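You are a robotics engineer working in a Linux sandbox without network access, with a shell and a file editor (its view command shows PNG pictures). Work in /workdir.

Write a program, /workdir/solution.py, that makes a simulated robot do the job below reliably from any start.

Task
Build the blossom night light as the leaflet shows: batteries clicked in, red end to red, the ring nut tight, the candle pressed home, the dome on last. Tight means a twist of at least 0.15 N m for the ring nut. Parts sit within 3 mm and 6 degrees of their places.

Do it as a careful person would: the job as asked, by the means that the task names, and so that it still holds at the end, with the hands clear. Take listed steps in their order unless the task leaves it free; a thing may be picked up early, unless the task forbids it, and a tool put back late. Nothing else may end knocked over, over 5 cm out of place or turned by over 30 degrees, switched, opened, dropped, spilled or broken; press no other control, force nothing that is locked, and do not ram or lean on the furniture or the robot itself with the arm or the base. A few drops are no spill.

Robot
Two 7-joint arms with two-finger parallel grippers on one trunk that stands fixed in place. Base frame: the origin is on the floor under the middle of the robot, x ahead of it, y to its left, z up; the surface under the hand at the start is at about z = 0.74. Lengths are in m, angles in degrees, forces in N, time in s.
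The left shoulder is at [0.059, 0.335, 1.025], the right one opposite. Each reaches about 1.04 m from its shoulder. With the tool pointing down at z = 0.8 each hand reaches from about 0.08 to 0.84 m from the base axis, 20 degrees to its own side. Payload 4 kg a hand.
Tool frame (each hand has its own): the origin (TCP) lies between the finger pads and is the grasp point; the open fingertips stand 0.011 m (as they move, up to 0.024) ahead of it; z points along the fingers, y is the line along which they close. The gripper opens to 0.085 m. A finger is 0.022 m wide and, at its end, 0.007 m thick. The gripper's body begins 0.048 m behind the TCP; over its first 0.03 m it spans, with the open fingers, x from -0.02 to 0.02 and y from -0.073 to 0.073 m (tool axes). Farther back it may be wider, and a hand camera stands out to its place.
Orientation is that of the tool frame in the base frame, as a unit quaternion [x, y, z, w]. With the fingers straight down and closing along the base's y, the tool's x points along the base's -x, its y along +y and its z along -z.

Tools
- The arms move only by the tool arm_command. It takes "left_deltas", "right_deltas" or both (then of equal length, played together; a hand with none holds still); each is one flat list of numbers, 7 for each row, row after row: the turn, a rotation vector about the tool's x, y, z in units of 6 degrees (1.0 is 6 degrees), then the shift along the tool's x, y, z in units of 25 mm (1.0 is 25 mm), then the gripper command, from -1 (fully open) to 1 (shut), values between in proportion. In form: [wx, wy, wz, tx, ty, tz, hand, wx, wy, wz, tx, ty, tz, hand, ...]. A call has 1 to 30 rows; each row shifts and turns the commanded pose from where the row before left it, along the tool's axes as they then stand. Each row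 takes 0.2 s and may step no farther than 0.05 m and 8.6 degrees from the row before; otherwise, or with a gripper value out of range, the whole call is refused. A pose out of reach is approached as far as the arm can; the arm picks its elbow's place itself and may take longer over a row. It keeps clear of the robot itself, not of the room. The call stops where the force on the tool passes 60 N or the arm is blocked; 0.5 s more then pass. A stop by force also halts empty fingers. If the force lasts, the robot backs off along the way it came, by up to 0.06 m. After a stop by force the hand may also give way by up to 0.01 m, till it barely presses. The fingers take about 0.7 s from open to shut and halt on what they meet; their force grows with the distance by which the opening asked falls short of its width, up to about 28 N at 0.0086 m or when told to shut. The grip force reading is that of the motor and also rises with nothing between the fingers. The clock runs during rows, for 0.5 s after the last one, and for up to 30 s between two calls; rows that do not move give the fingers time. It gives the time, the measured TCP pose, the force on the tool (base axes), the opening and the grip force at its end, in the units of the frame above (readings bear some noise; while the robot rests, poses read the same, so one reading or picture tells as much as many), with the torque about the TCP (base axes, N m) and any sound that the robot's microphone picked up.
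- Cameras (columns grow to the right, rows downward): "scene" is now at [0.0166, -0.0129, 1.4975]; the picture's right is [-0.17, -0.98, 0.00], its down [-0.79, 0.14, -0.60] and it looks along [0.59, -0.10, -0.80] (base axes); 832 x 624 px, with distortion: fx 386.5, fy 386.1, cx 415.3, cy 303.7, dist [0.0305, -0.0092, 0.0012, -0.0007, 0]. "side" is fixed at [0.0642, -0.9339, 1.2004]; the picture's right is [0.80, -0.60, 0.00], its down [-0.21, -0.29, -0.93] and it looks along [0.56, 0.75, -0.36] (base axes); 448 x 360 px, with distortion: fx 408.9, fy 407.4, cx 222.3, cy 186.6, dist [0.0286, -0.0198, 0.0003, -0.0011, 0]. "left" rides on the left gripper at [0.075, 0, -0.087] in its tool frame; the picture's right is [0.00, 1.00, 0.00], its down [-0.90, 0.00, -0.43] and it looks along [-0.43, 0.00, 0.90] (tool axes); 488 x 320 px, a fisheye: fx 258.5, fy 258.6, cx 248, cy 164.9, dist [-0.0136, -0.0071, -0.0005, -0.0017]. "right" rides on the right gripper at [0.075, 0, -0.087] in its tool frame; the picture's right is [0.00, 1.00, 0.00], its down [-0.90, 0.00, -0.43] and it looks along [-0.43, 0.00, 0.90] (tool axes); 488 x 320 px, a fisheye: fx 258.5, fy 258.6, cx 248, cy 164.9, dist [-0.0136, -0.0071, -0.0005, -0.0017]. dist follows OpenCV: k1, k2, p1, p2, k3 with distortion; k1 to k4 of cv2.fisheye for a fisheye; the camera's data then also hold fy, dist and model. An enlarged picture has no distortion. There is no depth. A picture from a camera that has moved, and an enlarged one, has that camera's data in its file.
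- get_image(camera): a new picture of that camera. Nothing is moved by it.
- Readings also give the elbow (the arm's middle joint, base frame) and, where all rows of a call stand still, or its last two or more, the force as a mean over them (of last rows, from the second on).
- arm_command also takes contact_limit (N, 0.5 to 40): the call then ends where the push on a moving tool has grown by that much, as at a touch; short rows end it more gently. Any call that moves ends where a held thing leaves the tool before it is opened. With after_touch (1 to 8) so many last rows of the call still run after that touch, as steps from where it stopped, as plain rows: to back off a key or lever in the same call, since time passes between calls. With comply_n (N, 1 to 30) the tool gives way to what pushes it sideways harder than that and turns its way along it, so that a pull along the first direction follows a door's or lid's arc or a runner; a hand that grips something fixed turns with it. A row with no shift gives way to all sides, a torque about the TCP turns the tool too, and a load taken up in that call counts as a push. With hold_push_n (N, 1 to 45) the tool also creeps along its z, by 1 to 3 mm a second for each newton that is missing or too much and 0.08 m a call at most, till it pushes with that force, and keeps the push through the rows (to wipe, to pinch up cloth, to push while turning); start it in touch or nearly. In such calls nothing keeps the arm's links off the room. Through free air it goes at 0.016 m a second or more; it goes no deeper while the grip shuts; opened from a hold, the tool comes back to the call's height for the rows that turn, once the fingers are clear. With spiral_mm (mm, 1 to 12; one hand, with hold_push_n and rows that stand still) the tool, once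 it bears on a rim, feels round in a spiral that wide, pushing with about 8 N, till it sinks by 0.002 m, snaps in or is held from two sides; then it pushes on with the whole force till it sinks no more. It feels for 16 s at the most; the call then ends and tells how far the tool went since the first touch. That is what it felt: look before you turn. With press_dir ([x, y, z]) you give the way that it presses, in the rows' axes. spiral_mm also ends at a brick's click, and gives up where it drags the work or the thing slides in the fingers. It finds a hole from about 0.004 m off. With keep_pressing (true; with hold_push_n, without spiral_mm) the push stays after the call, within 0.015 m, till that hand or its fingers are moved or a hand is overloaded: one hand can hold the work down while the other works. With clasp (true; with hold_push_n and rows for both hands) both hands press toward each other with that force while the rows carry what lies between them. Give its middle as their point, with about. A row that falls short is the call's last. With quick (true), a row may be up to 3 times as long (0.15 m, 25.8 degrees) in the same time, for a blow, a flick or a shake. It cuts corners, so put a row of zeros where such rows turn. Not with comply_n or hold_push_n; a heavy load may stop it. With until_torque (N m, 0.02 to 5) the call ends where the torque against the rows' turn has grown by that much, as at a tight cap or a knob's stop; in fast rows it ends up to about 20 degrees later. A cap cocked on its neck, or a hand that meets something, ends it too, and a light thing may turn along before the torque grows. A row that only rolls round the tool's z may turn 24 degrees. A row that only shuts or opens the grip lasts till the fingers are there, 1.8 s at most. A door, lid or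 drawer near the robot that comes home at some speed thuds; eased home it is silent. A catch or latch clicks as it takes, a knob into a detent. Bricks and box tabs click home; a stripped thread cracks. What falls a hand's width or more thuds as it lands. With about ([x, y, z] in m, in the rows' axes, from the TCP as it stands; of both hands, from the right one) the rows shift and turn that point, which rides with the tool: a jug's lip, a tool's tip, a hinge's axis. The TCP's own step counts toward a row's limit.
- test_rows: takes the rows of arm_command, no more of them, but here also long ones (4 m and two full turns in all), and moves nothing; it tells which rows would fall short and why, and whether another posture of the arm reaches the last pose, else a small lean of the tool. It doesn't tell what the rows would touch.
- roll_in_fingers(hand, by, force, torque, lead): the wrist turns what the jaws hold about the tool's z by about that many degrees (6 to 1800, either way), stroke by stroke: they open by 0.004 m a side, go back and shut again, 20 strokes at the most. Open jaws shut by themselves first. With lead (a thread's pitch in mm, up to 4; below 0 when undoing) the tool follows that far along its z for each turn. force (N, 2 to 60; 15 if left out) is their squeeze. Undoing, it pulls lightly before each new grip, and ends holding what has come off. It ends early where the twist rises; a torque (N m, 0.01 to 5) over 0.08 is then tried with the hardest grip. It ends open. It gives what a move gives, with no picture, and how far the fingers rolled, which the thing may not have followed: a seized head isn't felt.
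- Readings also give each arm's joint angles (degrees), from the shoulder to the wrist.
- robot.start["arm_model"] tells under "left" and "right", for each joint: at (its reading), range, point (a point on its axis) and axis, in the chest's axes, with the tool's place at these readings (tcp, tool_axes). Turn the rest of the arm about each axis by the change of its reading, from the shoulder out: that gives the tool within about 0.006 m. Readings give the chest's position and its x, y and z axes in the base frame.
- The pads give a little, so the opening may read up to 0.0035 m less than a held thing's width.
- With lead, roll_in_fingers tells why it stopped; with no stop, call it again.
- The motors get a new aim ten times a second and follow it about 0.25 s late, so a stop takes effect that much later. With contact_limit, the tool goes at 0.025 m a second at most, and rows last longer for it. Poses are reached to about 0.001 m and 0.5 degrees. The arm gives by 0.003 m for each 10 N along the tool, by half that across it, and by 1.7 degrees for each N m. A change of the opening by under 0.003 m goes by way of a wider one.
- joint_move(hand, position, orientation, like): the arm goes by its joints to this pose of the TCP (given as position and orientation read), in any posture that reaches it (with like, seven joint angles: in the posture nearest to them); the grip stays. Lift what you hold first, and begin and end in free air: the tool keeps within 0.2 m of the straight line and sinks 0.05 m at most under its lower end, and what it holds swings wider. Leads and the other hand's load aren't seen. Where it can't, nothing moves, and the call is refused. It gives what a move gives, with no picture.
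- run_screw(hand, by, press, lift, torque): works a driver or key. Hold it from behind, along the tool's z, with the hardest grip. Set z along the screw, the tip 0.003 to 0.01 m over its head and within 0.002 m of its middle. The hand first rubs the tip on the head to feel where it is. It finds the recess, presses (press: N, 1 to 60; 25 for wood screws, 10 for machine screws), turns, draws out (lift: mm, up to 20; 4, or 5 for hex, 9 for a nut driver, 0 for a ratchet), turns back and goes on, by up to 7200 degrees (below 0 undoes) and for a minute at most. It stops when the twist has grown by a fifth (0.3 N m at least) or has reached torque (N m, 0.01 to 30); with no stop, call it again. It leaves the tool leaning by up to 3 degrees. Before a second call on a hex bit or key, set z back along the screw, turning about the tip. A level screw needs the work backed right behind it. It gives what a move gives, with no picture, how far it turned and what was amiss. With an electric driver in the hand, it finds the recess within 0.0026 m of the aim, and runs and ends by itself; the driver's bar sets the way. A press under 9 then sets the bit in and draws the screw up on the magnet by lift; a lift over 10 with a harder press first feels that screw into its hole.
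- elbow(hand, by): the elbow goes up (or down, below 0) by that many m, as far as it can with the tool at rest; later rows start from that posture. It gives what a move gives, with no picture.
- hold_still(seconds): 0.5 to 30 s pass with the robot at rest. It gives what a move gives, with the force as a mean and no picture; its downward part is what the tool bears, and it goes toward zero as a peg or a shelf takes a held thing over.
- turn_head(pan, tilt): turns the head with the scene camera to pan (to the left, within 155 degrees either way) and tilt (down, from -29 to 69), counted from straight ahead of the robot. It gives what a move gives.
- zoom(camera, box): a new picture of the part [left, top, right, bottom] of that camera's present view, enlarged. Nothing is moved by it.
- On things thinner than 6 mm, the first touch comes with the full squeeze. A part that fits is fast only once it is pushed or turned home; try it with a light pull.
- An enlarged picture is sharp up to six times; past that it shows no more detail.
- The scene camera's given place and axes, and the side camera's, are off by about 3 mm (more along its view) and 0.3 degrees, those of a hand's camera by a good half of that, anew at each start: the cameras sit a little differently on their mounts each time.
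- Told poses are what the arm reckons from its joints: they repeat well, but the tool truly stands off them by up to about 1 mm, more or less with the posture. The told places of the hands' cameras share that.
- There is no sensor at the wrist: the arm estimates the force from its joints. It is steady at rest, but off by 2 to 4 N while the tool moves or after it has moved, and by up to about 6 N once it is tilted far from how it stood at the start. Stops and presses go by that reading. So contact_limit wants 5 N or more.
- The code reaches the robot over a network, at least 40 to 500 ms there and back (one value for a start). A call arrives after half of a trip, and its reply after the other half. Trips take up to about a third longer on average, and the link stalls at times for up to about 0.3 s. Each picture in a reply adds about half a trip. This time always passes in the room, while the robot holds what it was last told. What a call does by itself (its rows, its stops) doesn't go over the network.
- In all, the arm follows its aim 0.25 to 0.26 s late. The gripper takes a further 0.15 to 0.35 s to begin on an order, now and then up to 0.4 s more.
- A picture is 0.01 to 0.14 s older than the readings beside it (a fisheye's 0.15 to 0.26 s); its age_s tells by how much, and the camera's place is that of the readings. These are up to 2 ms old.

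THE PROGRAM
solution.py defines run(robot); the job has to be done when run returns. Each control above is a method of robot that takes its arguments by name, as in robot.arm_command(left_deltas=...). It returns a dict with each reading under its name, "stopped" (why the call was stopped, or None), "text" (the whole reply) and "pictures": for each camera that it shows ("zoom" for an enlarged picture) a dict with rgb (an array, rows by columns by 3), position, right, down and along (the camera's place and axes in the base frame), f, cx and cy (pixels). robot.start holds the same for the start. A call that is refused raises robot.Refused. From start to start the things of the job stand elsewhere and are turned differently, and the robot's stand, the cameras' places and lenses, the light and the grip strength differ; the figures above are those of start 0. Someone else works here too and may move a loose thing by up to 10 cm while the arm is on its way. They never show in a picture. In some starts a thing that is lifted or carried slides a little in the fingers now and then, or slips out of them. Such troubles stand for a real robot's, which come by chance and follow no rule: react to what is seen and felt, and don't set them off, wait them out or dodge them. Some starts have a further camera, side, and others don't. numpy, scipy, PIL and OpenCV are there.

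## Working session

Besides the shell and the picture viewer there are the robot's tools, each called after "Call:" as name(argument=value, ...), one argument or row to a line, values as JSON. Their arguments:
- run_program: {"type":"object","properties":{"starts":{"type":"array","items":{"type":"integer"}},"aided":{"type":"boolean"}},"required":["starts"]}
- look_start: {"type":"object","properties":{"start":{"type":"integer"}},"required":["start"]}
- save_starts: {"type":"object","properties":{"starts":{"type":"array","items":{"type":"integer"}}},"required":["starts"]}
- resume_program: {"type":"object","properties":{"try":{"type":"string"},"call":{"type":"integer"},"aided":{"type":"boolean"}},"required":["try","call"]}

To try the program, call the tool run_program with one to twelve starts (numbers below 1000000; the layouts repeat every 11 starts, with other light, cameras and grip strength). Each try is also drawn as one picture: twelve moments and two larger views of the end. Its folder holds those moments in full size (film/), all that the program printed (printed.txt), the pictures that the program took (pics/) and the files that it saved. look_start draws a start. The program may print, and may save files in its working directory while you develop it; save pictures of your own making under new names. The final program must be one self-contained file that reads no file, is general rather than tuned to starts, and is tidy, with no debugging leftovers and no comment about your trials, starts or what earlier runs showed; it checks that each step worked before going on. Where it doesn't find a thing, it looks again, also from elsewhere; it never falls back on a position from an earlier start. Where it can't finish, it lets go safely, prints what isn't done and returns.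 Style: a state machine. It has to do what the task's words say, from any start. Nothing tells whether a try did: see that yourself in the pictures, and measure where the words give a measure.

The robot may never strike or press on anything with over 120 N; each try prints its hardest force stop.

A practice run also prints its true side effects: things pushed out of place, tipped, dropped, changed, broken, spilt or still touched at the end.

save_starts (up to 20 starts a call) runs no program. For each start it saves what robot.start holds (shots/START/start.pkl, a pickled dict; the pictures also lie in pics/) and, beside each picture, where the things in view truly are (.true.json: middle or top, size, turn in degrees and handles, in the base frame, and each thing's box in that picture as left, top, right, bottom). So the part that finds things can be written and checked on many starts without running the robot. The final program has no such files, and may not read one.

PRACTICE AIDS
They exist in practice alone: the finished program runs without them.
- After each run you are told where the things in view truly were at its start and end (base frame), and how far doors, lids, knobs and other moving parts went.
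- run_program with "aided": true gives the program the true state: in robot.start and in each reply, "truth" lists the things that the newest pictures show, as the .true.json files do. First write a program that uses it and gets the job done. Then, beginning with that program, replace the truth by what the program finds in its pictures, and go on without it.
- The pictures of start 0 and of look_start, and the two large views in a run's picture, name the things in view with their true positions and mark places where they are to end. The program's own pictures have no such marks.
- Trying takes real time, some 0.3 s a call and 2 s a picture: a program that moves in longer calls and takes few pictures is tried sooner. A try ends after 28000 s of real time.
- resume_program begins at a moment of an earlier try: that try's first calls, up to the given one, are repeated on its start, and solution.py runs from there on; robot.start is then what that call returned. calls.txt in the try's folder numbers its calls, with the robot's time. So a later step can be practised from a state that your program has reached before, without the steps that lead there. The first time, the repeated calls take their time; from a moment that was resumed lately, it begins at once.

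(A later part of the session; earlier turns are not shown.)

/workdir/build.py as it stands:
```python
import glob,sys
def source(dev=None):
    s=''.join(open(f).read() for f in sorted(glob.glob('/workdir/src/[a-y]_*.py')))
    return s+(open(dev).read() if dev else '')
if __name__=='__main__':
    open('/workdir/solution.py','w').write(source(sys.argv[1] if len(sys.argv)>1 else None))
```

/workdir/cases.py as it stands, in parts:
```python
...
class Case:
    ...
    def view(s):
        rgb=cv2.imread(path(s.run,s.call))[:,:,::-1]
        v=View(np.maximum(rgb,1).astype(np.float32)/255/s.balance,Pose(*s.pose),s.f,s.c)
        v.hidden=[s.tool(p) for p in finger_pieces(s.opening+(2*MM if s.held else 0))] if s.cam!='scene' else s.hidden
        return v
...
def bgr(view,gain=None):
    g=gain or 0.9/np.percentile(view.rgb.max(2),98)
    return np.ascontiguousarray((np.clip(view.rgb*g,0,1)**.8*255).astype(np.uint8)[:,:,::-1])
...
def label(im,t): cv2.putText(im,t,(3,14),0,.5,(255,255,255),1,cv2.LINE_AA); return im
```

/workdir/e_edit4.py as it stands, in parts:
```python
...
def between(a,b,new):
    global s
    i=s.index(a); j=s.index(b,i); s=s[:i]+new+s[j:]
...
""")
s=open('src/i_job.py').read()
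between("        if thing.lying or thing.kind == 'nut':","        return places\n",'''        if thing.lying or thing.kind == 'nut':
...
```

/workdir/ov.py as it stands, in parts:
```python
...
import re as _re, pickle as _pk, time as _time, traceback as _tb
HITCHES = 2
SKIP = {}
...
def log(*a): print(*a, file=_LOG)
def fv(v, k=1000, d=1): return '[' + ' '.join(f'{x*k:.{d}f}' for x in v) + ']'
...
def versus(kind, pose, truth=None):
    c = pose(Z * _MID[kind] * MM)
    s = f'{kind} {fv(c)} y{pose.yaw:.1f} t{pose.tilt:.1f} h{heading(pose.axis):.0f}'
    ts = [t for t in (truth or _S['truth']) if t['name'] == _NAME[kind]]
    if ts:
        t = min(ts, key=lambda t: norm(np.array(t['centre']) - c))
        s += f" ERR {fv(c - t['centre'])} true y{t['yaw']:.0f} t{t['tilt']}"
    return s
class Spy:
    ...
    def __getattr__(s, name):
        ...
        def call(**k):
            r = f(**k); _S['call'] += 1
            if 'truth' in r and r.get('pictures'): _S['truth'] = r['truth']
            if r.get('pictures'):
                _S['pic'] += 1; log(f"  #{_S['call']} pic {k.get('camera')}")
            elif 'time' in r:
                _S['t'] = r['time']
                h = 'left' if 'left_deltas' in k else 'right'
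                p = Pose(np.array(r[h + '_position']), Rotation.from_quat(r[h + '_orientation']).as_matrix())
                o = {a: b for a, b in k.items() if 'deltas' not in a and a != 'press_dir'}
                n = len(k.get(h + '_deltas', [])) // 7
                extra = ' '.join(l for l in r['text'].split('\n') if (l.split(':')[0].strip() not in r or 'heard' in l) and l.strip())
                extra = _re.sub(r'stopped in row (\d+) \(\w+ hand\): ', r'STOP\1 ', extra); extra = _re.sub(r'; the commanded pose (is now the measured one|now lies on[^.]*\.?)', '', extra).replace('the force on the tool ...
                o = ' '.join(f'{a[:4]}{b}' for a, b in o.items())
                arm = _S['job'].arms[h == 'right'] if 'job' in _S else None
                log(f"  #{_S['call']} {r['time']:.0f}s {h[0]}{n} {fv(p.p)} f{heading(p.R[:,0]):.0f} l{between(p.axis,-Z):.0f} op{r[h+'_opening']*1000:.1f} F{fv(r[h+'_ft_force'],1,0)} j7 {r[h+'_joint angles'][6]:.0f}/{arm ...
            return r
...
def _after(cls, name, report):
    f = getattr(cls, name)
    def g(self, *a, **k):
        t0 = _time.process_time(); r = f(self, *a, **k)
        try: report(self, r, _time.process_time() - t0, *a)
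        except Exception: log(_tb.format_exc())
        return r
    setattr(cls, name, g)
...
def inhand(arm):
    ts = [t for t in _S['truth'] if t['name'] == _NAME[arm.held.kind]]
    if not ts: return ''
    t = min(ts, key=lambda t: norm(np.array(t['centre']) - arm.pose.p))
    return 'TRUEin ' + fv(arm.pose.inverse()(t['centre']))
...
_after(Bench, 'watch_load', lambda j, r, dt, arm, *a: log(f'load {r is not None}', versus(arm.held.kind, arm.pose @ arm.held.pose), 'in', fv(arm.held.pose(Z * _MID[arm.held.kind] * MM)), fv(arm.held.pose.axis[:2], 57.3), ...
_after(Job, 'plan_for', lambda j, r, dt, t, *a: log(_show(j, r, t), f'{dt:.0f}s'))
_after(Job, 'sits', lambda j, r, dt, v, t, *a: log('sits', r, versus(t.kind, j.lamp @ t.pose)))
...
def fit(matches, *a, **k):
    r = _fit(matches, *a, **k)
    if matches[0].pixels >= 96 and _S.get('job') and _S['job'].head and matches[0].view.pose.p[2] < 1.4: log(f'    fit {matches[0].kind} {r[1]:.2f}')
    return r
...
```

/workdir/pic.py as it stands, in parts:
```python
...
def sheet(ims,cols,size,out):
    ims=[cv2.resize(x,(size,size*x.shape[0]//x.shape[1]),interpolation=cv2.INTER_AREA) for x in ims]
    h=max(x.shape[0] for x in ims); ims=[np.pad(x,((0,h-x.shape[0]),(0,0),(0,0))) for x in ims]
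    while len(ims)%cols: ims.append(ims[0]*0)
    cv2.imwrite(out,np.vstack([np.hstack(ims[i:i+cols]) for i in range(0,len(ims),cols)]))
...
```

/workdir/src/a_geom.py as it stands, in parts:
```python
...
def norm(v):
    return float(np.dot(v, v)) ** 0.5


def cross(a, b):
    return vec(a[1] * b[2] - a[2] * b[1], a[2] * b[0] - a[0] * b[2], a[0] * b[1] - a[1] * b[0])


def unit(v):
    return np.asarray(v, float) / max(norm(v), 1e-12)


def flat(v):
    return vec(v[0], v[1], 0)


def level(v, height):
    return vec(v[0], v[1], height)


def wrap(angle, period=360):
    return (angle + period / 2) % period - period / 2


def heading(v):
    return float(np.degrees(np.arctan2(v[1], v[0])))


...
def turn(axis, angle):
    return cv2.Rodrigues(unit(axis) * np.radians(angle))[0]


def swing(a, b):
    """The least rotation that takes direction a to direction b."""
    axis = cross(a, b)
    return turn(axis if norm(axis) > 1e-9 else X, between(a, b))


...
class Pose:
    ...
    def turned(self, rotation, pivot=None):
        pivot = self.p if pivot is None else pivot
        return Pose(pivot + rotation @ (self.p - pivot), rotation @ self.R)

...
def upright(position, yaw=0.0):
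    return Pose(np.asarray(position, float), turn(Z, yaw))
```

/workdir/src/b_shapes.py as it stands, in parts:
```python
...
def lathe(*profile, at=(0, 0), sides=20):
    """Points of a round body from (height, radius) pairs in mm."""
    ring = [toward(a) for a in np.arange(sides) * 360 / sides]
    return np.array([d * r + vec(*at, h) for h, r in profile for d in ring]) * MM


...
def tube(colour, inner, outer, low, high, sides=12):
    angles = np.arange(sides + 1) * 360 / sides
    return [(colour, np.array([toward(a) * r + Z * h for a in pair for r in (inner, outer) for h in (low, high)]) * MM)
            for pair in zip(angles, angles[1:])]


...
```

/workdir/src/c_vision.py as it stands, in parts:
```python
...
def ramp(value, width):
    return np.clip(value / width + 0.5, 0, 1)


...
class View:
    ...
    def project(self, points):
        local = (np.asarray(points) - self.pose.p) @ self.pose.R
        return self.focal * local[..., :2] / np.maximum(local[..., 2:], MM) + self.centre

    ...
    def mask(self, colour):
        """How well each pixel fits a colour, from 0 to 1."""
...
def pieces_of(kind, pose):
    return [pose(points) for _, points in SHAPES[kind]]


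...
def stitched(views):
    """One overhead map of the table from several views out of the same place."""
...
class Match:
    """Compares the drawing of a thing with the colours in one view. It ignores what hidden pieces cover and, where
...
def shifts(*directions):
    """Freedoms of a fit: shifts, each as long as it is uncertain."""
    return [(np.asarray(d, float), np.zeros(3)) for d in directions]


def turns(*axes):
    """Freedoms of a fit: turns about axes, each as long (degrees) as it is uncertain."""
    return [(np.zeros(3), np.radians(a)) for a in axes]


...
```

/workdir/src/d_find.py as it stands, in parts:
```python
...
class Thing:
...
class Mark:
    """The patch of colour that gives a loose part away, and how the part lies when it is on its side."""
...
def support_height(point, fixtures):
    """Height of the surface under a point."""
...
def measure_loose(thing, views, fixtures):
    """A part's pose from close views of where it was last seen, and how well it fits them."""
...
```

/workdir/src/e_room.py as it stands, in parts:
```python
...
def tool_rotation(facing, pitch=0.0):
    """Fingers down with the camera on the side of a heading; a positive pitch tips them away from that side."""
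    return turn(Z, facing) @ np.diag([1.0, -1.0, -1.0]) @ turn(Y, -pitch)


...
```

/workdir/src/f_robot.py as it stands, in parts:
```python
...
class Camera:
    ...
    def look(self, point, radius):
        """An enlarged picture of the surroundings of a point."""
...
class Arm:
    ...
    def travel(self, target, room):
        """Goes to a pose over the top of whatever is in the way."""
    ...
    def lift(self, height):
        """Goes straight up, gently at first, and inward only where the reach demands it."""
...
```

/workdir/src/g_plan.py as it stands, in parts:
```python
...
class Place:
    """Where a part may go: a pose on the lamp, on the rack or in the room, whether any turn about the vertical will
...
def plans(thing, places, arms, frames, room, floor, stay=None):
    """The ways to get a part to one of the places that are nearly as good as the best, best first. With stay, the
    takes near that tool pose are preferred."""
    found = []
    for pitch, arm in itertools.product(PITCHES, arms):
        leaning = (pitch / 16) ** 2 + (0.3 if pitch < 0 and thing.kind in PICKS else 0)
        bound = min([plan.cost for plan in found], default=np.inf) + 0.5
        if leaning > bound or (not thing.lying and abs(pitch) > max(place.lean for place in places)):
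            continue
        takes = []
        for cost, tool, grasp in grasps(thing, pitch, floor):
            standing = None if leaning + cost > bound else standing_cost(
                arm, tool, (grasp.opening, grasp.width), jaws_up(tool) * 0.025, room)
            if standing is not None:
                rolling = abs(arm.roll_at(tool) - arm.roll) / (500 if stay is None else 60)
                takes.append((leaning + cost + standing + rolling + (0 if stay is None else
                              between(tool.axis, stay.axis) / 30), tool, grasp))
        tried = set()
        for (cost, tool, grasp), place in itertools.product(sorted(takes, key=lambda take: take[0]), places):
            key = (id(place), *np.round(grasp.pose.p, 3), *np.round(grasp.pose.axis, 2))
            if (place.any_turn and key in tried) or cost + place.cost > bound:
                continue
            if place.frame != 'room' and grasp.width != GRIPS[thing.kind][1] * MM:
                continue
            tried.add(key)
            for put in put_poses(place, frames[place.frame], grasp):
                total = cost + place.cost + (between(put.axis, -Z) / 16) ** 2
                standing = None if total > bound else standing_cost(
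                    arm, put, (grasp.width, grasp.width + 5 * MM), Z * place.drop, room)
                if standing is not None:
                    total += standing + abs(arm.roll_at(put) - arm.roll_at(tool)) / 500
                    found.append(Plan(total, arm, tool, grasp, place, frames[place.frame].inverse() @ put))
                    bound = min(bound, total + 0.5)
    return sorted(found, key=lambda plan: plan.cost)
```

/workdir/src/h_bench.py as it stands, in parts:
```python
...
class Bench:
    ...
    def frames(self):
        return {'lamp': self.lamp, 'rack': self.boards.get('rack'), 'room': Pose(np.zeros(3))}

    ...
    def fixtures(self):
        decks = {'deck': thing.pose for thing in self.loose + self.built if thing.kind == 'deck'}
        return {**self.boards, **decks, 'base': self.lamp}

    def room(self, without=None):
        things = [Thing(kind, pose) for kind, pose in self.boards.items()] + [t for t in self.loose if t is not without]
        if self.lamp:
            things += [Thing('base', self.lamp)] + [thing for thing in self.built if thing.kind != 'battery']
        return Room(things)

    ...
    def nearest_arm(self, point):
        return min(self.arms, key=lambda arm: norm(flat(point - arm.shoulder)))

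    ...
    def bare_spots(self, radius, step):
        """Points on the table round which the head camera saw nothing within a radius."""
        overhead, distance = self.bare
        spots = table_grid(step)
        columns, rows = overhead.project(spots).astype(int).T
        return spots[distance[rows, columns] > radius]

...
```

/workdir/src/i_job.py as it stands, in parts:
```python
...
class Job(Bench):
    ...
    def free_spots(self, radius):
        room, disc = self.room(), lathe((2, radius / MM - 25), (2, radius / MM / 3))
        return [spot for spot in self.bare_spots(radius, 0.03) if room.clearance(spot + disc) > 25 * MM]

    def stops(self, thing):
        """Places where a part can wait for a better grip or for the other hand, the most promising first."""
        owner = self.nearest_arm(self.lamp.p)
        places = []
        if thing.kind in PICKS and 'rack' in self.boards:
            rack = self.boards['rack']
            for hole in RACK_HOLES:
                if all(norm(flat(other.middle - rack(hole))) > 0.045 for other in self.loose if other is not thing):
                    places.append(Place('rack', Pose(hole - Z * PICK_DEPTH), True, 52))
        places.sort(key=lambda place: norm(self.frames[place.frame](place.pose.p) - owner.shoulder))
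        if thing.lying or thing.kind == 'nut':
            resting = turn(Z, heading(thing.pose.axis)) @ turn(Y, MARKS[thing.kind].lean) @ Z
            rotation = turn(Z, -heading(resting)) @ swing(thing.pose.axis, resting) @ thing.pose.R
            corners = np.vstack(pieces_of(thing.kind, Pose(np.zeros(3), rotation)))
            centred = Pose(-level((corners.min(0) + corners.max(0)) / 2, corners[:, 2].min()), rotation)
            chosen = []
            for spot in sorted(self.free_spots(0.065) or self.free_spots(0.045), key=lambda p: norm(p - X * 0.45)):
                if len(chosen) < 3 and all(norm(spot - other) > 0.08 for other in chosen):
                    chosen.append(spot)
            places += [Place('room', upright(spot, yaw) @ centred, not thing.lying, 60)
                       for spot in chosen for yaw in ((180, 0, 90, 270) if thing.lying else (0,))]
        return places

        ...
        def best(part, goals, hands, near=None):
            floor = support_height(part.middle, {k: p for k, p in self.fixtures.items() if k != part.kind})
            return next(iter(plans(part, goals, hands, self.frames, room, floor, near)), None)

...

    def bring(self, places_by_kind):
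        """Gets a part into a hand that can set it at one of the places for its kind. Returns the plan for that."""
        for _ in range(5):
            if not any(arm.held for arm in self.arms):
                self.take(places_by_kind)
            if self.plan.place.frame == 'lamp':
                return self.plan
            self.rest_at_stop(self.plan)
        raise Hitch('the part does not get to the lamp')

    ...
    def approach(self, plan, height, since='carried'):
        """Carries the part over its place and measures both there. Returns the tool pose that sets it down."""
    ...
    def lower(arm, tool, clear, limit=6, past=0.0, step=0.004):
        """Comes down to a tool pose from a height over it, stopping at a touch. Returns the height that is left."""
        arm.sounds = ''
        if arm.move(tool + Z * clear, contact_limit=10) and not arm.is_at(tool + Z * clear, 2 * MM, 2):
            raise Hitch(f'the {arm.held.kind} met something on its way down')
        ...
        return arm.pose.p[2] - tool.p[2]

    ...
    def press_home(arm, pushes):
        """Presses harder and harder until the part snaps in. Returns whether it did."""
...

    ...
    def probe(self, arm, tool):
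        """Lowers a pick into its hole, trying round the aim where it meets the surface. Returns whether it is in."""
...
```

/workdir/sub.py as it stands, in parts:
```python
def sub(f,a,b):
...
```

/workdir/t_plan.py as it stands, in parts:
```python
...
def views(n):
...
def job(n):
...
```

```bash
cd /workdir; cat sub.py; cat > e_edit5.py <<'E'
from sub import sub
sub('b',"""[('dark', lathe((-25, 7), (10, 7), sides=12)), ('red', lathe((10, 7), (24, 7), sides=12))],""",
"""[('dark', lathe((-25.3, 7.2), (8.7, 7.2), sides=12)), ('red', lathe((8.7, 7.2), (23.6, 7.2), sides=12))],""")
sub('b',"'nut': tube('gold',","'nut': tube('brass',")
sub('c',"""        low, high, pale, vivid = COLOURS[colour]
""","""        if colour == 'brass':
            glare = ramp(value - max(0.93, 1.4 * np.median(value)), 0.06) * ((saturation < 0.12) | (abs(hue - 45) < 20))
            return np.maximum(self.mask('gold'), glare)
        low, high, pale, vivid = COLOURS[colour]
""")
sub('d',"'nut': Mark('gold', 150","'nut': Mark('brass', 150")
sub('h',"""            pose, score = measure_loose(thing, views, self.fixtures)
""","""            for chosen in (views, views[1:], views[:1]):
                pose, score = measure_loose(thing, chosen, self.fixtures)
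                if score > 0.6:
                    break
""")
# posture
sub('f',"""    ROLL_LIMIT = 150
""","""    ROLL_LIMIT = 150
    EASY_POSTURE = (-40, 25, 0, 85, 0, 70, 0)
""")
sub('f',"""    @property
    def fingers(self):""","""    @property
    def tangled(self):
        \"\"\"Whether the upper arm has swung past the vertical, which winds up the shoulder.\"\"\"
        swivel, lean = self.readings[self.name + '_joint angles'][:2]
        return abs(swivel) > 110 or lean < 0

    @property
    def fingers(self):""")
sub('f',"""    def move(self, target, step=0.02, **options):""","""    def untangle(self, target):
        self.readings.update(self.robot.joint_move(
            hand=self.name, position=target.p.tolist(), orientation=Rotation.from_matrix(target.R).as_quat().tolist(),
            like=list(self.EASY_POSTURE)))

    def move(self, target, step=0.02, **options):""")
sub('h',"""        spot = Pose(vec(0.27, 0.6 * arm.side, 1.05), tool_rotation(40 * arm.side))
        if norm(arm.pose.p - spot.p) > 0.01:
            arm.travel(spot, self.room())
""","""        spot = Pose(vec(0.43, 0.67 * arm.side, 1.03 if arm.held else 0.95), tool_rotation(40 * arm.side))
        if norm(arm.pose.p - spot.p) > 0.01 and not arm.tangled:
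            arm.travel(spot, self.room())
        if arm.tangled:
            arm.untangle(spot + Z * (1.05 - spot.p[2]))
""")
sub('i',"""        if arm.pose.p[2] < 0.93:
            arm.lift(0.06)
""","""        if arm.pose.p[2] < 0.93:
            with contextlib.suppress(Hitch):
                arm.lift(0.06)
""")
sub('a',"import enum\n","import contextlib\nimport enum\n")
# grips
sub('g',"""        if reach > 1.5 * MM:""","""        if reach > (5 if thing.kind in PICKS else 1.5) * MM:""")
sub('g',"""yield way.cost + 0.7 * (depth < depths[0]), tool, grasp""","""yield way.cost + 1.4 * (1 - reach / MM / depths[0]) * (thing.kind in PICKS), tool, grasp""")
sub('g',"(0.3 if pitch < 0 and thing.kind in PICKS else 0)","(1 if pitch < 0 and thing.kind in PICKS else 0)")
sub('i',"""        if direct or thing.kind in ('deck', 'dome'):
            return direct
        fallback = None
""","""        if thing.kind in ('deck', 'dome') or (direct and (direct.cost < 13 or not thing.lying)):
            return direct
        fallback = None
""")
sub('i',"""                if best(waiting, places, self.arms):
                    return first
                fallback = fallback or first
        return fallback
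""","""                second = best(waiting, places, self.arms)
                if second and not (direct and max(first.cost, second.cost) > direct.cost):
                    return first
                fallback = fallback or first
        return direct or fallback
""")
# stem sighting
sub('h',"""        'carried' or 'pushed' against something. Returns the picture if that shows the part.\"\"\"""",
"""        'carried', 'pushed' against something or 'sighted'. Returns the picture if that shows the part.\"\"\"""")
sub('h',"""        if since != 'gripped':
            swings = turns(closing * 3, across * 0.7) if since == 'carried' else turns(closing * 6, across * 4)
            freedoms = shifts(across * 0.4 * MM, closing * 0.4 * MM, Z * 2 * MM) + swings
""","""        if since != 'gripped':
            swings = {'carried': (3, 0.7), 'pushed': (6, 4), 'sighted': (0.3, 0.3)}[since]
            freedoms = shifts(across * MM, closing * 0.4 * MM, Z * 2 * MM) + turns(closing * swings[0], across * swings[1])
""")
sub('h',"""    def search(self, kinds):""","""    def sight_stem(self, arm):
        \"\"\"Finds which way a held pick points by showing it to the head camera from two sides, as its petals can hide
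        its stem from the hand's own camera.\"\"\"
        grasp, eye = arm.held, self.head.nominal.pose.p
        behind = min(self.bare_spots(0.035, 0.02), key=lambda spot: norm(spot - vec(0.55, 0.05 * arm.side, TABLE)))
        spot = behind + 0.2 * (eye - behind)
        planes = []
        for side in sorted((-45, 45), key=lambda side: abs(wrap(side - heading(arm.pose.R[:, 0])))):
            rotation = swing(grasp.pose.axis * vec(1, -1, -1), Z) @ tool_rotation(0)
            rotation = turn(Z, heading(spot - eye) + side) @ rotation
            self.go(arm, Pose(spot - rotation @ grasp.pose.p, rotation))
            part, sight = arm.pose @ grasp.pose, unit(spot - eye)
            match = Match(grasp.kind, self.head.look(part(Z * 0.025), 0.08), part, pixels=128, hidden=arm.fingers)
            freedoms = shifts(*match.view.pose.R.T[:2] * 4 * MM) + turns(sight * 10, cross(sight, Z) * 3)
            seen, score = fit([match], part, freedoms, arm.pose(grasp.point), (6, 4, 2, 2, 1, 1))
            planes += [cross(sight, seen.axis) @ arm.pose.R] * (score > 0.4)
        if len(planes) == 2:
            axis = cross(*planes)
            grasp.pose = grasp.pose.turned(swing(grasp.pose.axis, axis * (axis @ grasp.pose.axis)), grasp.point)

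    def search(self, kinds):""")
sub('i',"""        for since in ('carried', 'pushed', 'pushed'):
            if self.probe(""","""        for since in ('carried', 'sighted', 'pushed'):
            if since == 'sighted':
                self.sight_stem(arm)
            if self.probe(""")
# battery
sub('i',"""        for _ in range(3):
            tool = self.approach(plan, 0.06)
            left = self.lower(arm, tool, 0.016, limit=14, past=8 * MM)
            if self.press_home(arm, ((16, 0), (24, 0), (32, 0)) if left < 6 * MM else ()):
""","""        for since, along in (('carried', 0), ('pushed', -MM), ('pushed', MM)):
            tool = self.approach(plan, 0.06, since) + self.lamp.R @ Y * along
            left = self.lower(arm, tool, 0.016, limit=12, past=8 * MM)
            if self.press_home(arm, ((18, 3), (24, 0)) if left < 10 * MM else ()):
""")
E
python3 e_edit5.py; python3 - <<'E'
s=open('/workdir/ov.py').read()
s=s.replace("""j7 {r[h+'_joint angles'][6]:.0f}/""","""j7 {r[h+'_joint angles'][0]:.0f},{r[h+'_joint angles'][1]:.0f},{r[h+'_joint angles'][6]:.0f}/""")
s=s.replace("extra = ' '.join(l for l in r['text'].split('\\n') if (l.split(':')[0].strip() not in r or 'heard' in l) and l.strip())","extra = ' '.join(l for l in r['text'].split('\\n') if (l.split(':')[0].strip() not in r or 'heard' in l or 'out of reach' in l) and l.strip())")
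s=s.replace("h = 'left' if 'left_deltas' in k else 'right'","h = k.get('hand') or ('left' if 'left_deltas' in k else 'right')")
s=s.replace("_after(Job, 'plan_for'","_after(Bench, 'sight_stem', lambda j, r, dt, arm: log('sight', versus(arm.held.kind, arm.pose @ arm.held.pose), fv(arm.held.pose.axis[:2], 57.3), inhand(arm)))\n_after(Job, 'plan_for'")
s=s.replace("HITCHES = 2","HITCHES = 4")
open('/workdir/ov.py','w').write(s)
E
cat t_plan.py
```

```text
def sub(f,a,b):
    f=[g for g in __import__('glob').glob(f'/workdir/src/{f}_*.py')][0] if len(f)==1 else f
    s=open(f).read(); assert s.count(a)==1,(f,s.count(a),a); open(f,'w').write(s.replace(a,b,1))
from cases import *
from t_sur2 import old
class Fake:
    class Refused(Exception): pass
    def __init__(s,n): s.start=pickle.load(open(f'shots/{n}/start.pkl','rb'))
def views(n):
    if n in (1,6): return [c.view for c in cases(f'015_start{n}') if 'overview' in c.why or '_ovw' in c.why][6:12]
    return old(n)[0]
def show(J,p,thing):
    if p is None: return 'NONE '+thing.kind+str(thing.pose.p)
    put=J.frames[p.place.frame]@p.put
    return '%s%s(%.2f,%.2f) %s c%.1f t%d->%s t%d'%(thing.kind[:4],'~' if thing.lying and thing.kind!='battery' else '',*thing.pose.p[:2],p.arm.name[0],p.cost,between(p.take.axis,-Z)+.5,p.place.frame[:2],between(put.axis,-Z)+.5)
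def job(n):
    J=Job(Fake(n)); fn=f'/tmp/sur{n}.pkl'
    if not os.path.exists(fn):
        J.survey(views(n)); P=lambda p:(p.p,p.R)
        pickle.dump((P(J.lamp),{k:P(p) for k,p in J.boards.items()},[(t.kind,P(t.pose)) for t in J.loose],P(J.bare[0].pose),J.bare[0].focal,J.bare[0].centre,J.bare[1]),open(fn,'wb'))
    l,b,lo,vp,f,c,d=pickle.load(open(fn,'rb'))
    J.lamp=Pose(*l); J.boards={k:Pose(*p) for k,p in b.items()}; J.loose=[Thing(k,Pose(*p)) for k,p in lo]; J.bare=View(np.zeros(d.shape+(3,),np.float32),Pose(*vp),f,c),d
    return J
def simulate(J,limit=1.5):
    out=[]
    def do(pbk):
        owner=J.nearest_arm(J.lamp.p)
        for k in range(5):
            ts=sorted((t for t in J.loose if t.kind in pbk),key=lambda t: norm(t.middle-owner.shoulder)+t.lying*(t.kind in PICKS))
            if not ts: return
            t0=time.time()
            for thing in ts:
                p=J.plan_for(thing,pbk[thing.kind],J.arms)
                if p: break
                out.append(show(J,p,thing))
            if p and (p.cost>limit or p.place.frame!='lamp' or k): out.append(show(J,p,thing)+(' %.0fs'%(time.time()-t0) if time.time()-t0>3 else ''))
            J.loose.remove(thing)
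            if p is None: return None,thing
            if p.place.frame=='lamp': J.fitted[p.place.slot or thing.kind]=Thing(thing.kind,p.place.pose); return p,thing
            J.loose.append(Thing(thing.kind,J.frames[p.place.frame]@p.place.pose))
        out.append('LOOP')
    class Stop(Exception): pass
    def bring(pbk): do(pbk); raise Stop
    J.bring=bring
    for f in [J.fit_battery]*2+[J.fit_deck,J.fit_nut,J.fit_candle]+[J.fit_leaf]*4+[J.fit_blossom]*4+[J.fit_dome]:
        try: f()
        except Stop: pass
    return out
if __name__=='__main__':
  for n in [int(a) for a in sys.argv[1:]]:
    J=job(n); print(n,'lamp',fv(J.lamp.p[:2],1,2),' | '.join(simulate(J,4.3)))
```

```bash
cd /workdir; cat > e_edit6.py <<'E'
from sub import sub
sub('g',"""    width: float
    opening: float

""","""    width: float
    opening: float

    @property
    def blindness(self):
        \"\"\"From 0 to 1, how much of a pick's stem its head hides from the hand's camera.\"\"\"
        aside = between(HAND_CAMERA - self.pose.p, self.pose.axis)
        return float(np.clip((32 - aside) / 9, 0, 1)) * (self.kind in PICKS)

""")
sub('e',"AMPLE = 30 * MM\n","HAND_CAMERA = vec(75, 0, -87) * MM\nAMPLE = 30 * MM\n")
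sub('g',"""yield way.cost + 1.4 * (1 - reach / MM / depths[0]) * (thing.kind in PICKS), tool, grasp""",
"""shallowness = (1 - reach / MM / depths[0]) * (thing.kind in PICKS)
            yield way.cost + 1.4 * shallowness + grasp.blindness, tool, grasp""")
sub('g',"(pitch / 16) ** 2 + (1 if pitch < 0 and thing.kind in PICKS else 0)","(pitch / 16) ** 2")
sub('h',"""            rotation = swing(grasp.pose.axis * vec(1, -1, -1), Z) @ tool_rotation(0)
            rotation = turn(Z, heading(spot - eye) + side) @ rotation
            self.go(arm, Pose(spot - rotation @ grasp.pose.p, rotation))
            part, sight = arm.pose @ grasp.pose, unit(spot - eye)
""","""            rotation = tool_rotation(heading(sight) + side)
            rotation = swing(rotation @ grasp.pose.axis, Z) @ rotation
            self.go(arm, Pose(spot - rotation @ grasp.pose.p, rotation))
            part = arm.pose @ grasp.pose
""")
sub('h',"""        spot = behind + 0.2 * (eye - behind)
        planes = []
""","""        spot, sight = behind + 0.2 * (eye - behind), unit(behind - eye)
        planes = []
""")
sub('i',"""        for since in ('carried', 'sighted', 'pushed'):
""","""        for since in ('carried', 'sighted' if arm.held.blindness else 'pushed', 'pushed'):
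""")
E
python3 e_edit6.py; export OMP_NUM_THREADS=1; (python3 t_plan.py 0 1 2 3 4 > /tmp/p1 2>&1 &) ; python3 t_plan.py 5 6 7 8 9 10 > /tmp/p2 2>&1; sleep 15; cat /tmp/p1 /tmp/p2
```

```text
0 lamp [0.64 -0.21] batt(0.45,-0.07) l c4.4 t8->la t14 | nut(0.73,0.10) l c0.3 t0->ro t0 | nut(0.39,-0.02) r c0.3 t0->la t0 | pink(0.63,0.25) l c0.6 t8->ra t8 | pink(0.59,-0.05) r c3.6 t8->la t8 | NONE yellow[ 0.7185 -0.016   0.7427]
1 lamp [0.58 -0.04] pink(0.82,0.23) l c7.1 t16->la t16
2 lamp [0.58 -0.19] pink(0.59,0.24) r c4.6 t16->la t16 | yell~(0.59,0.03) r c17.3 t56->ra t14 | yell(0.62,-0.04) r c3.5 t8->la t8
3 lamp [0.65 -0.21] batt(0.79,-0.01) l c6.3 t18->la t17 | batt(0.63,0.23) r c7.6 t18->la t17 | nut(0.56,0.20) l c0.2 t0->ro t0 | nut(0.45,0.01) r c0.3 t0->la t0 | leaf(0.83,0.05) l c5.5 t24->ra t24 | leaf(0.66,-0.07) r c0.8 t0->la t0 | leaf(0.75,0.23) l c0.7 t8->ra t8 | leaf(0.66,-0.07) r c0.9 t0->la t0 | pink(0.68,0.21) l c0.7 t8->ra t8 | pink(0.66,-0.07) r c3.6 t8->la t8
4 lamp [0.57 -0.20] batt(0.84,0.04) l c13.5 t48->ro t0 | batt(0.36,-0.05) r c3.0 t0->la t12 | pink(0.75,0.12) l c0.7 t8->ra t8 | pink(0.61,-0.05) r c3.7 t8->la t8
5 lamp [0.58 -0.10] batt(0.84,0.30) l c5.0 t16->la t20 | pink(0.55,0.33) l c0.7 t8->ra t8 | pink(0.61,0.04) r c3.7 t8->la t8 | yell(0.78,0.22) l c4.5 t16->la t16 | yell~(0.66,0.26) l c8.6 t17->ro t17 10s | yell~(0.30,0.01) r c10.3 t32->ra t38 3s | yell(0.61,0.04) r c3.6 t8->la t8
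6 lamp [0.62 -0.09] batt(0.54,0.04) r c4.4 t0->la t12 | pink(0.84,0.17) l c5.2 t16->la t16 | pink(0.77,0.30) l c0.7 t8->ra t8 | pink(0.67,0.05) r c3.7 t8->la t8
7 lamp [0.58 -0.19] batt(0.80,0.09) l c5.0 t12->la t14 | batt(0.85,0.07) l c18.4 t40->ro t40 | batt(0.39,-0.08) r c2.9 t0->la t12 | yell(0.68,0.19) l c4.7 t16->la t16
8 lamp [0.63 -0.11] nut(0.82,0.16) l c2.3 t16->ro t16 | nut(0.45,-0.02) r c0.4 t0->la t0 | pink(0.76,0.23) l c0.8 t8->ra t8 | pink(0.67,0.04) r c3.7 t8->la t8
9 lamp [0.70 -0.14] batt(0.58,0.09) r c6.5 t8->la t14 | batt(0.61,0.25) l c1.5 t0->ro t0 | batt(0.39,0.01) r c6.4 t18->la t17 | leaf(0.83,0.13) l c3.5 t16->ra t16 | leaf(0.67,-0.00) r c0.8 t0->la t0 | leaf(0.79,0.19) l c1.4 t8->ra t8 | leaf(0.67,-0.00) r c0.9 t8->la t8 | yell(0.60,0.33) l c0.7 t8->ra t8 | yell(0.67,-0.00) r c4.1 t16->la t16 | pink(0.93,0.20) l c9.4 t32->ra t32 | pink(0.67,-0.00) r c4.6 t16->la t16
10 lamp [0.60 -0.13] batt(0.89,0.23) l c7.6 t32->ro t0 | batt(0.42,-0.02) r c2.9 t0->la t12 | leaf~(0.71,0.25) l c0.6 t0->ro t0 3s | leaf~(0.44,-0.02) l c12.8 t32->ra t42 | leaf(0.61,0.02) r c0.8 t0->la t0 | pink(0.53,0.30) r c4.5 t16->la t16
```

```bash
cd /workdir; cat > t_map.py <<'E'
from t_plan import *
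ims=[]
for n in map(int,sys.argv[1:]):
    J=job(n); o=stitched(views(n)); t=[t for t in J.loose if t.lying and t.kind in PICKS][0]
    print(n,t.kind,t.pose.p,heading(t.pose.axis),{k:(p.p,round(p.yaw)) for k,p in J.boards.items()})
    im=bgr(o); x,y=o.project(t.middle).astype(int); ims.append(label(cv2.resize(im[max(0,y-160):y+160,x-160:x+160],(480,480)),str(n)))
sheet(ims,4,480,'v/a.png')
E
python3 t_map.py 0 2 5 10
```

```text
0 yellow [ 0.7185 -0.016   0.7427] 96.44002791583648 {'rack': (array([0.6289, 0.0458, 0.74  ]), 90), 'rest': (array([0.5152, 0.022 , 0.74  ]), 89), 'leaflet': (array([ 0.7673, -0.2543,  0.74  ]), 1)}
2 yellow [0.5892 0.0346 0.7427] 157.38036471733983 {'rack': (array([0.6491, 0.0514, 0.74  ]), 90), 'rest': (array([0.5134, 0.0506, 0.74  ]), 91), 'leaflet': (array([ 0.7599, -0.1703,  0.74  ]), -1)}
5 yellow [0.6611 0.2575 0.7427] 154.67135659422442 {'rack': (array([0.6357, 0.1344, 0.74  ]), 93), 'rest': (array([0.5155, 0.1448, 0.74  ]), 90), 'leaflet': (array([ 0.7729, -0.0989,  0.74  ]), 0)}
10 leaf [0.7051 0.2469 0.7422] 38.431492557149745 {'rack': (array([0.649 , 0.1197, 0.74  ]), 89), 'rest': (array([0.5214, 0.1432, 0.74  ]), 90), 'leaflet': (array([ 0.7811, -0.1026,  0.74  ]), -1)}
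```

View /workdir/v/a.png

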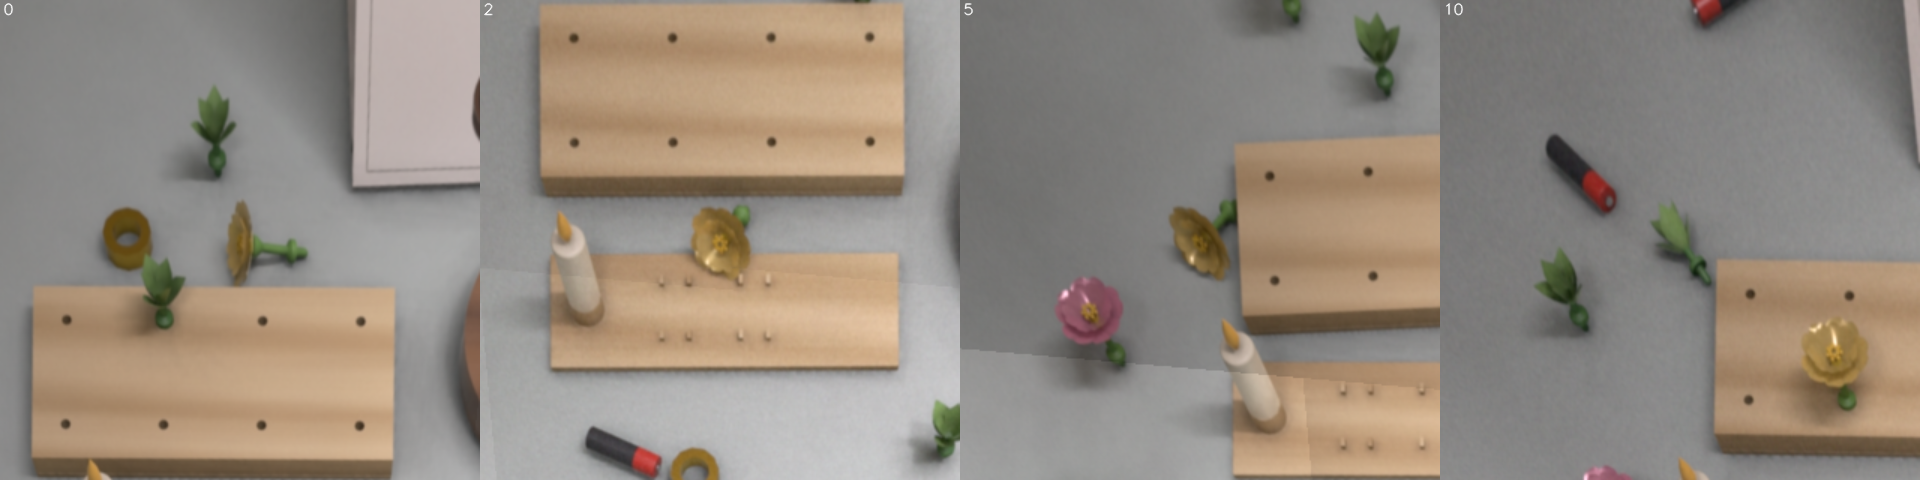

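```bash
cd /workdir; cat > e_edit7.py <<'E'
from sub import sub
import re
sub('g',"if reach > (5 if thing.kind in PICKS else 1.5) * MM:","if reach > (5 if thing.kind in PICKS and way.height > 20 else 1.5) * MM:")
sub('g',"""        leaning = (pitch / 16) ** 2
""","""        leaning = (pitch / 16) ** 2 + cheapest
""")
sub('g',"""    found = []
    for pitch, arm""","""    found, cheapest = [], min(place.cost for place in places)
    for pitch, arm""")
sub('g',"""            if (place.any_turn and key in tried) or cost + place.cost > bound:""","""            cost += place.cost - cheapest
            if (place.any_turn and key in tried) or cost > bound:""")
sub('g',"total = cost + place.cost + (between","total = cost + (between")
s=open('src/i_job.py').read()
a=s.index("    def stops(self, thing):"); b=s.index("    def bring(self")
s=s[:a]+'''    def rack_stops(self, thing):
        """The free holes of the rack in which a pick can wait for a better grip or for the other hand."""
        if thing.kind not in PICKS or 'rack' not in self.boards:
            return []
        rack, shoulder = self.boards['rack'], self.nearest_arm(self.lamp.p).shoulder
        others = [other for other in self.loose if other is not thing or not thing.lying]
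        return [Place('rack', Pose(hole - Z * PICK_DEPTH), True, 52, cost=12 * norm(rack(hole) - shoulder))
                for hole in RACK_HOLES if all(norm(flat(other.middle - rack(hole))) > 0.045 for other in others)]

    def table_stops(self, thing):
        """Places on the table where a part can wait, the most promising first."""
        if not thing.lying and thing.kind != 'nut':
            return []
        resting = turn(Z, heading(thing.pose.axis)) @ turn(Y, MARKS[thing.kind].lean) @ Z
        rotation = turn(Z, -heading(resting)) @ swing(thing.pose.axis, resting) @ thing.pose.R
        corners = np.vstack(pieces_of(thing.kind, Pose(np.zeros(3), rotation)))
        centred = Pose(-level((corners.min(0) + corners.max(0)) / 2, corners[:, 2].min()), rotation)
        chosen = []
        for spot in sorted(self.free_spots(0.065) or self.free_spots(0.045), key=lambda spot: norm(spot - X * 0.45)):
            if len(chosen) < 4 and all(norm(spot - other) > 0.08 for other in chosen):
                chosen.append(spot)
        return [Place('room', upright(spot, yaw) @ centred, not thing.lying, 60)
                for spot in chosen for yaw in ((180, 0, 90, 270) if thing.lying else (0,))]

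    def plan_for(self, thing, places, arms, stay=None):
        """The best way to get a part to one of the places, or to a stop from which it gets there more easily."""
        room = self.room(without=thing)

        def best(part, goals, hands, near=None):
            floor = support_height(part.middle, {k: p for k, p in self.fixtures.items() if k != part.kind})
            return next(iter(plans(part, goals, hands, self.frames, room, floor, near)), None)

        def onward(stop, goals):
            return best(Thing(thing.kind, self.frames[stop.frame] @ stop.pose), goals, self.arms)

        plan = best(thing, places, arms, stay)
        if thing.kind in ('deck', 'dome') or (plan and plan.cost < 11):
            return plan
        holes = self.rack_stops(thing)
        while holes:
            plan = best(thing, places + holes, arms, stay)
            if not plan or plan.place in places or onward(plan.place, places):
                break
            holes.remove(plan.place)
            plan = None
        for stop in [] if plan and plan.cost < 24 else self.table_stops(thing):
            first = best(thing, [stop], arms, stay)
            second = first and onward(stop, places + holes)
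            if second:
                return plan if plan and plan.cost < first.cost + second.cost else first
        return plan

'''+s[b:]
open('src/i_job.py','w').write(s)
E
python3 e_edit7.py; export OMP_NUM_THREADS=1; (python3 t_plan.py 0 1 2 3 4 > /tmp/p1 2>&1 &) ; python3 t_plan.py 5 6 7 8 9 10 > /tmp/p2 2>&1; sleep 5; cat /tmp/p1 /tmp/p2
```

```text
0 lamp [0.64 -0.21] batt(0.45,-0.07) l c4.4 t8->la t14 | nut(0.73,0.10) l c0.3 t0->ro t0 | nut(0.39,-0.02) r c0.3 t0->la t0 | pink(0.63,0.25) l c8.6 t8->ra t8 | pink(0.59,-0.05) r c3.6 t8->la t8 | yell~(0.72,-0.02) l c8.5 t8->ro t8 | yell~(0.42,-0.02) l c19.0 t32->ra t38 | yell(0.59,-0.05) r c3.5 t8->la t8
1 lamp [0.58 -0.04] pink(0.82,0.23) l c7.1 t16->la t16
2 lamp [0.58 -0.19] pink(0.59,0.24) r c4.6 t16->la t16 | yell~(0.59,0.03) r c18.3 t56->la t14
3 lamp [0.65 -0.21] batt(0.79,-0.01) l c6.3 t18->la t17 | batt(0.63,0.23) r c7.6 t18->la t17 | nut(0.56,0.20) l c0.2 t0->ro t0 | nut(0.45,0.01) r c0.3 t0->la t0 | leaf(0.83,0.05) l c14.0 t24->ra t24 | leaf(0.66,-0.07) r c0.8 t0->la t0 | leaf(0.75,0.23) l c9.2 t8->ra t8 | leaf(0.66,-0.07) r c0.9 t0->la t0 | pink(0.68,0.21) l c9.2 t8->ra t8 | pink(0.66,-0.07) r c3.6 t8->la t8
4 lamp [0.57 -0.20] batt(0.84,0.04) l c13.5 t48->ro t0 | batt(0.36,-0.05) r c3.0 t0->la t12 | pink(0.75,0.12) l c8.8 t8->ra t8 | pink(0.61,-0.05) r c3.7 t8->la t8
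5 lamp [0.58 -0.10] batt(0.84,0.30) l c5.0 t16->la t20 | pink(0.55,0.33) l c9.2 t8->ra t8 | pink(0.61,0.04) r c3.7 t8->la t8 | yell(0.78,0.22) l c4.5 t16->la t16 | yell~(0.66,0.26) l c9.9 t19->ro t19 | yell~(0.45,-0.02) l c19.1 t32->ra t38 4s | yell(0.61,0.04) r c3.6 t8->la t8
6 lamp [0.62 -0.09] batt(0.54,0.04) r c4.4 t0->la t12 | pink(0.84,0.17) l c5.2 t16->la t16 | pink(0.77,0.30) l c9.9 t8->ra t8 | pink(0.67,0.05) r c3.7 t8->la t8
7 lamp [0.58 -0.19] batt(0.80,0.09) l c5.0 t12->la t14 | batt(0.85,0.07) l c18.4 t40->ro t40 | batt(0.39,-0.08) r c2.9 t0->la t12 | yell(0.68,0.19) l c4.7 t16->la t16
8 lamp [0.63 -0.11] nut(0.82,0.16) l c2.3 t16->ro t16 | nut(0.45,-0.02) r c0.4 t0->la t0 | pink(0.76,0.23) l c9.9 t8->ra t8 | pink(0.67,0.04) r c3.7 t8->la t8
9 lamp [0.70 -0.14] batt(0.58,0.09) r c6.5 t8->la t14 | batt(0.61,0.25) l c1.5 t0->ro t0 | batt(0.39,0.01) r c6.4 t18->la t17 | leaf(0.83,0.13) l c12.4 t16->ra t16 | leaf(0.67,-0.00) r c0.8 t0->la t0 | leaf(0.79,0.19) l c10.3 t8->ra t8 | leaf(0.67,-0.00) r c0.9 t8->la t8 | yell(0.60,0.33) l c9.6 t8->ra t8 | yell(0.67,-0.00) r c4.1 t16->la t16 | pink(0.93,0.20) l c18.3 t32->ra t32 | pink(0.67,-0.00) r c4.6 t16->la t16
10 lamp [0.60 -0.13] batt(0.89,0.23) l c7.6 t32->ro t0 | batt(0.42,-0.02) r c2.9 t0->la t12 | leaf~(0.71,0.25) l c0.6 t0->ro t0 | leaf~(0.44,-0.02) l c21.4 t32->ra t42 | leaf(0.61,0.02) r c0.8 t0->la t0 | pink(0.53,0.30) r c4.5 t16->la t16
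```

```bash
cd /workdir; python3 - <<'E'
from sub import sub
sub('i',"cost=12 * norm(rack(hole) - shoulder))","cost=8 * norm(rack(hole) - shoulder))")
E
OMP_NUM_THREADS=1 python3 t_plan.py 2; python3 build.py ov.py
```

```text
2 lamp [0.58 -0.19] pink(0.59,0.24) r c4.6 t16->la t16 | yell~(0.59,0.03) r c18.3 t56->la t14
```

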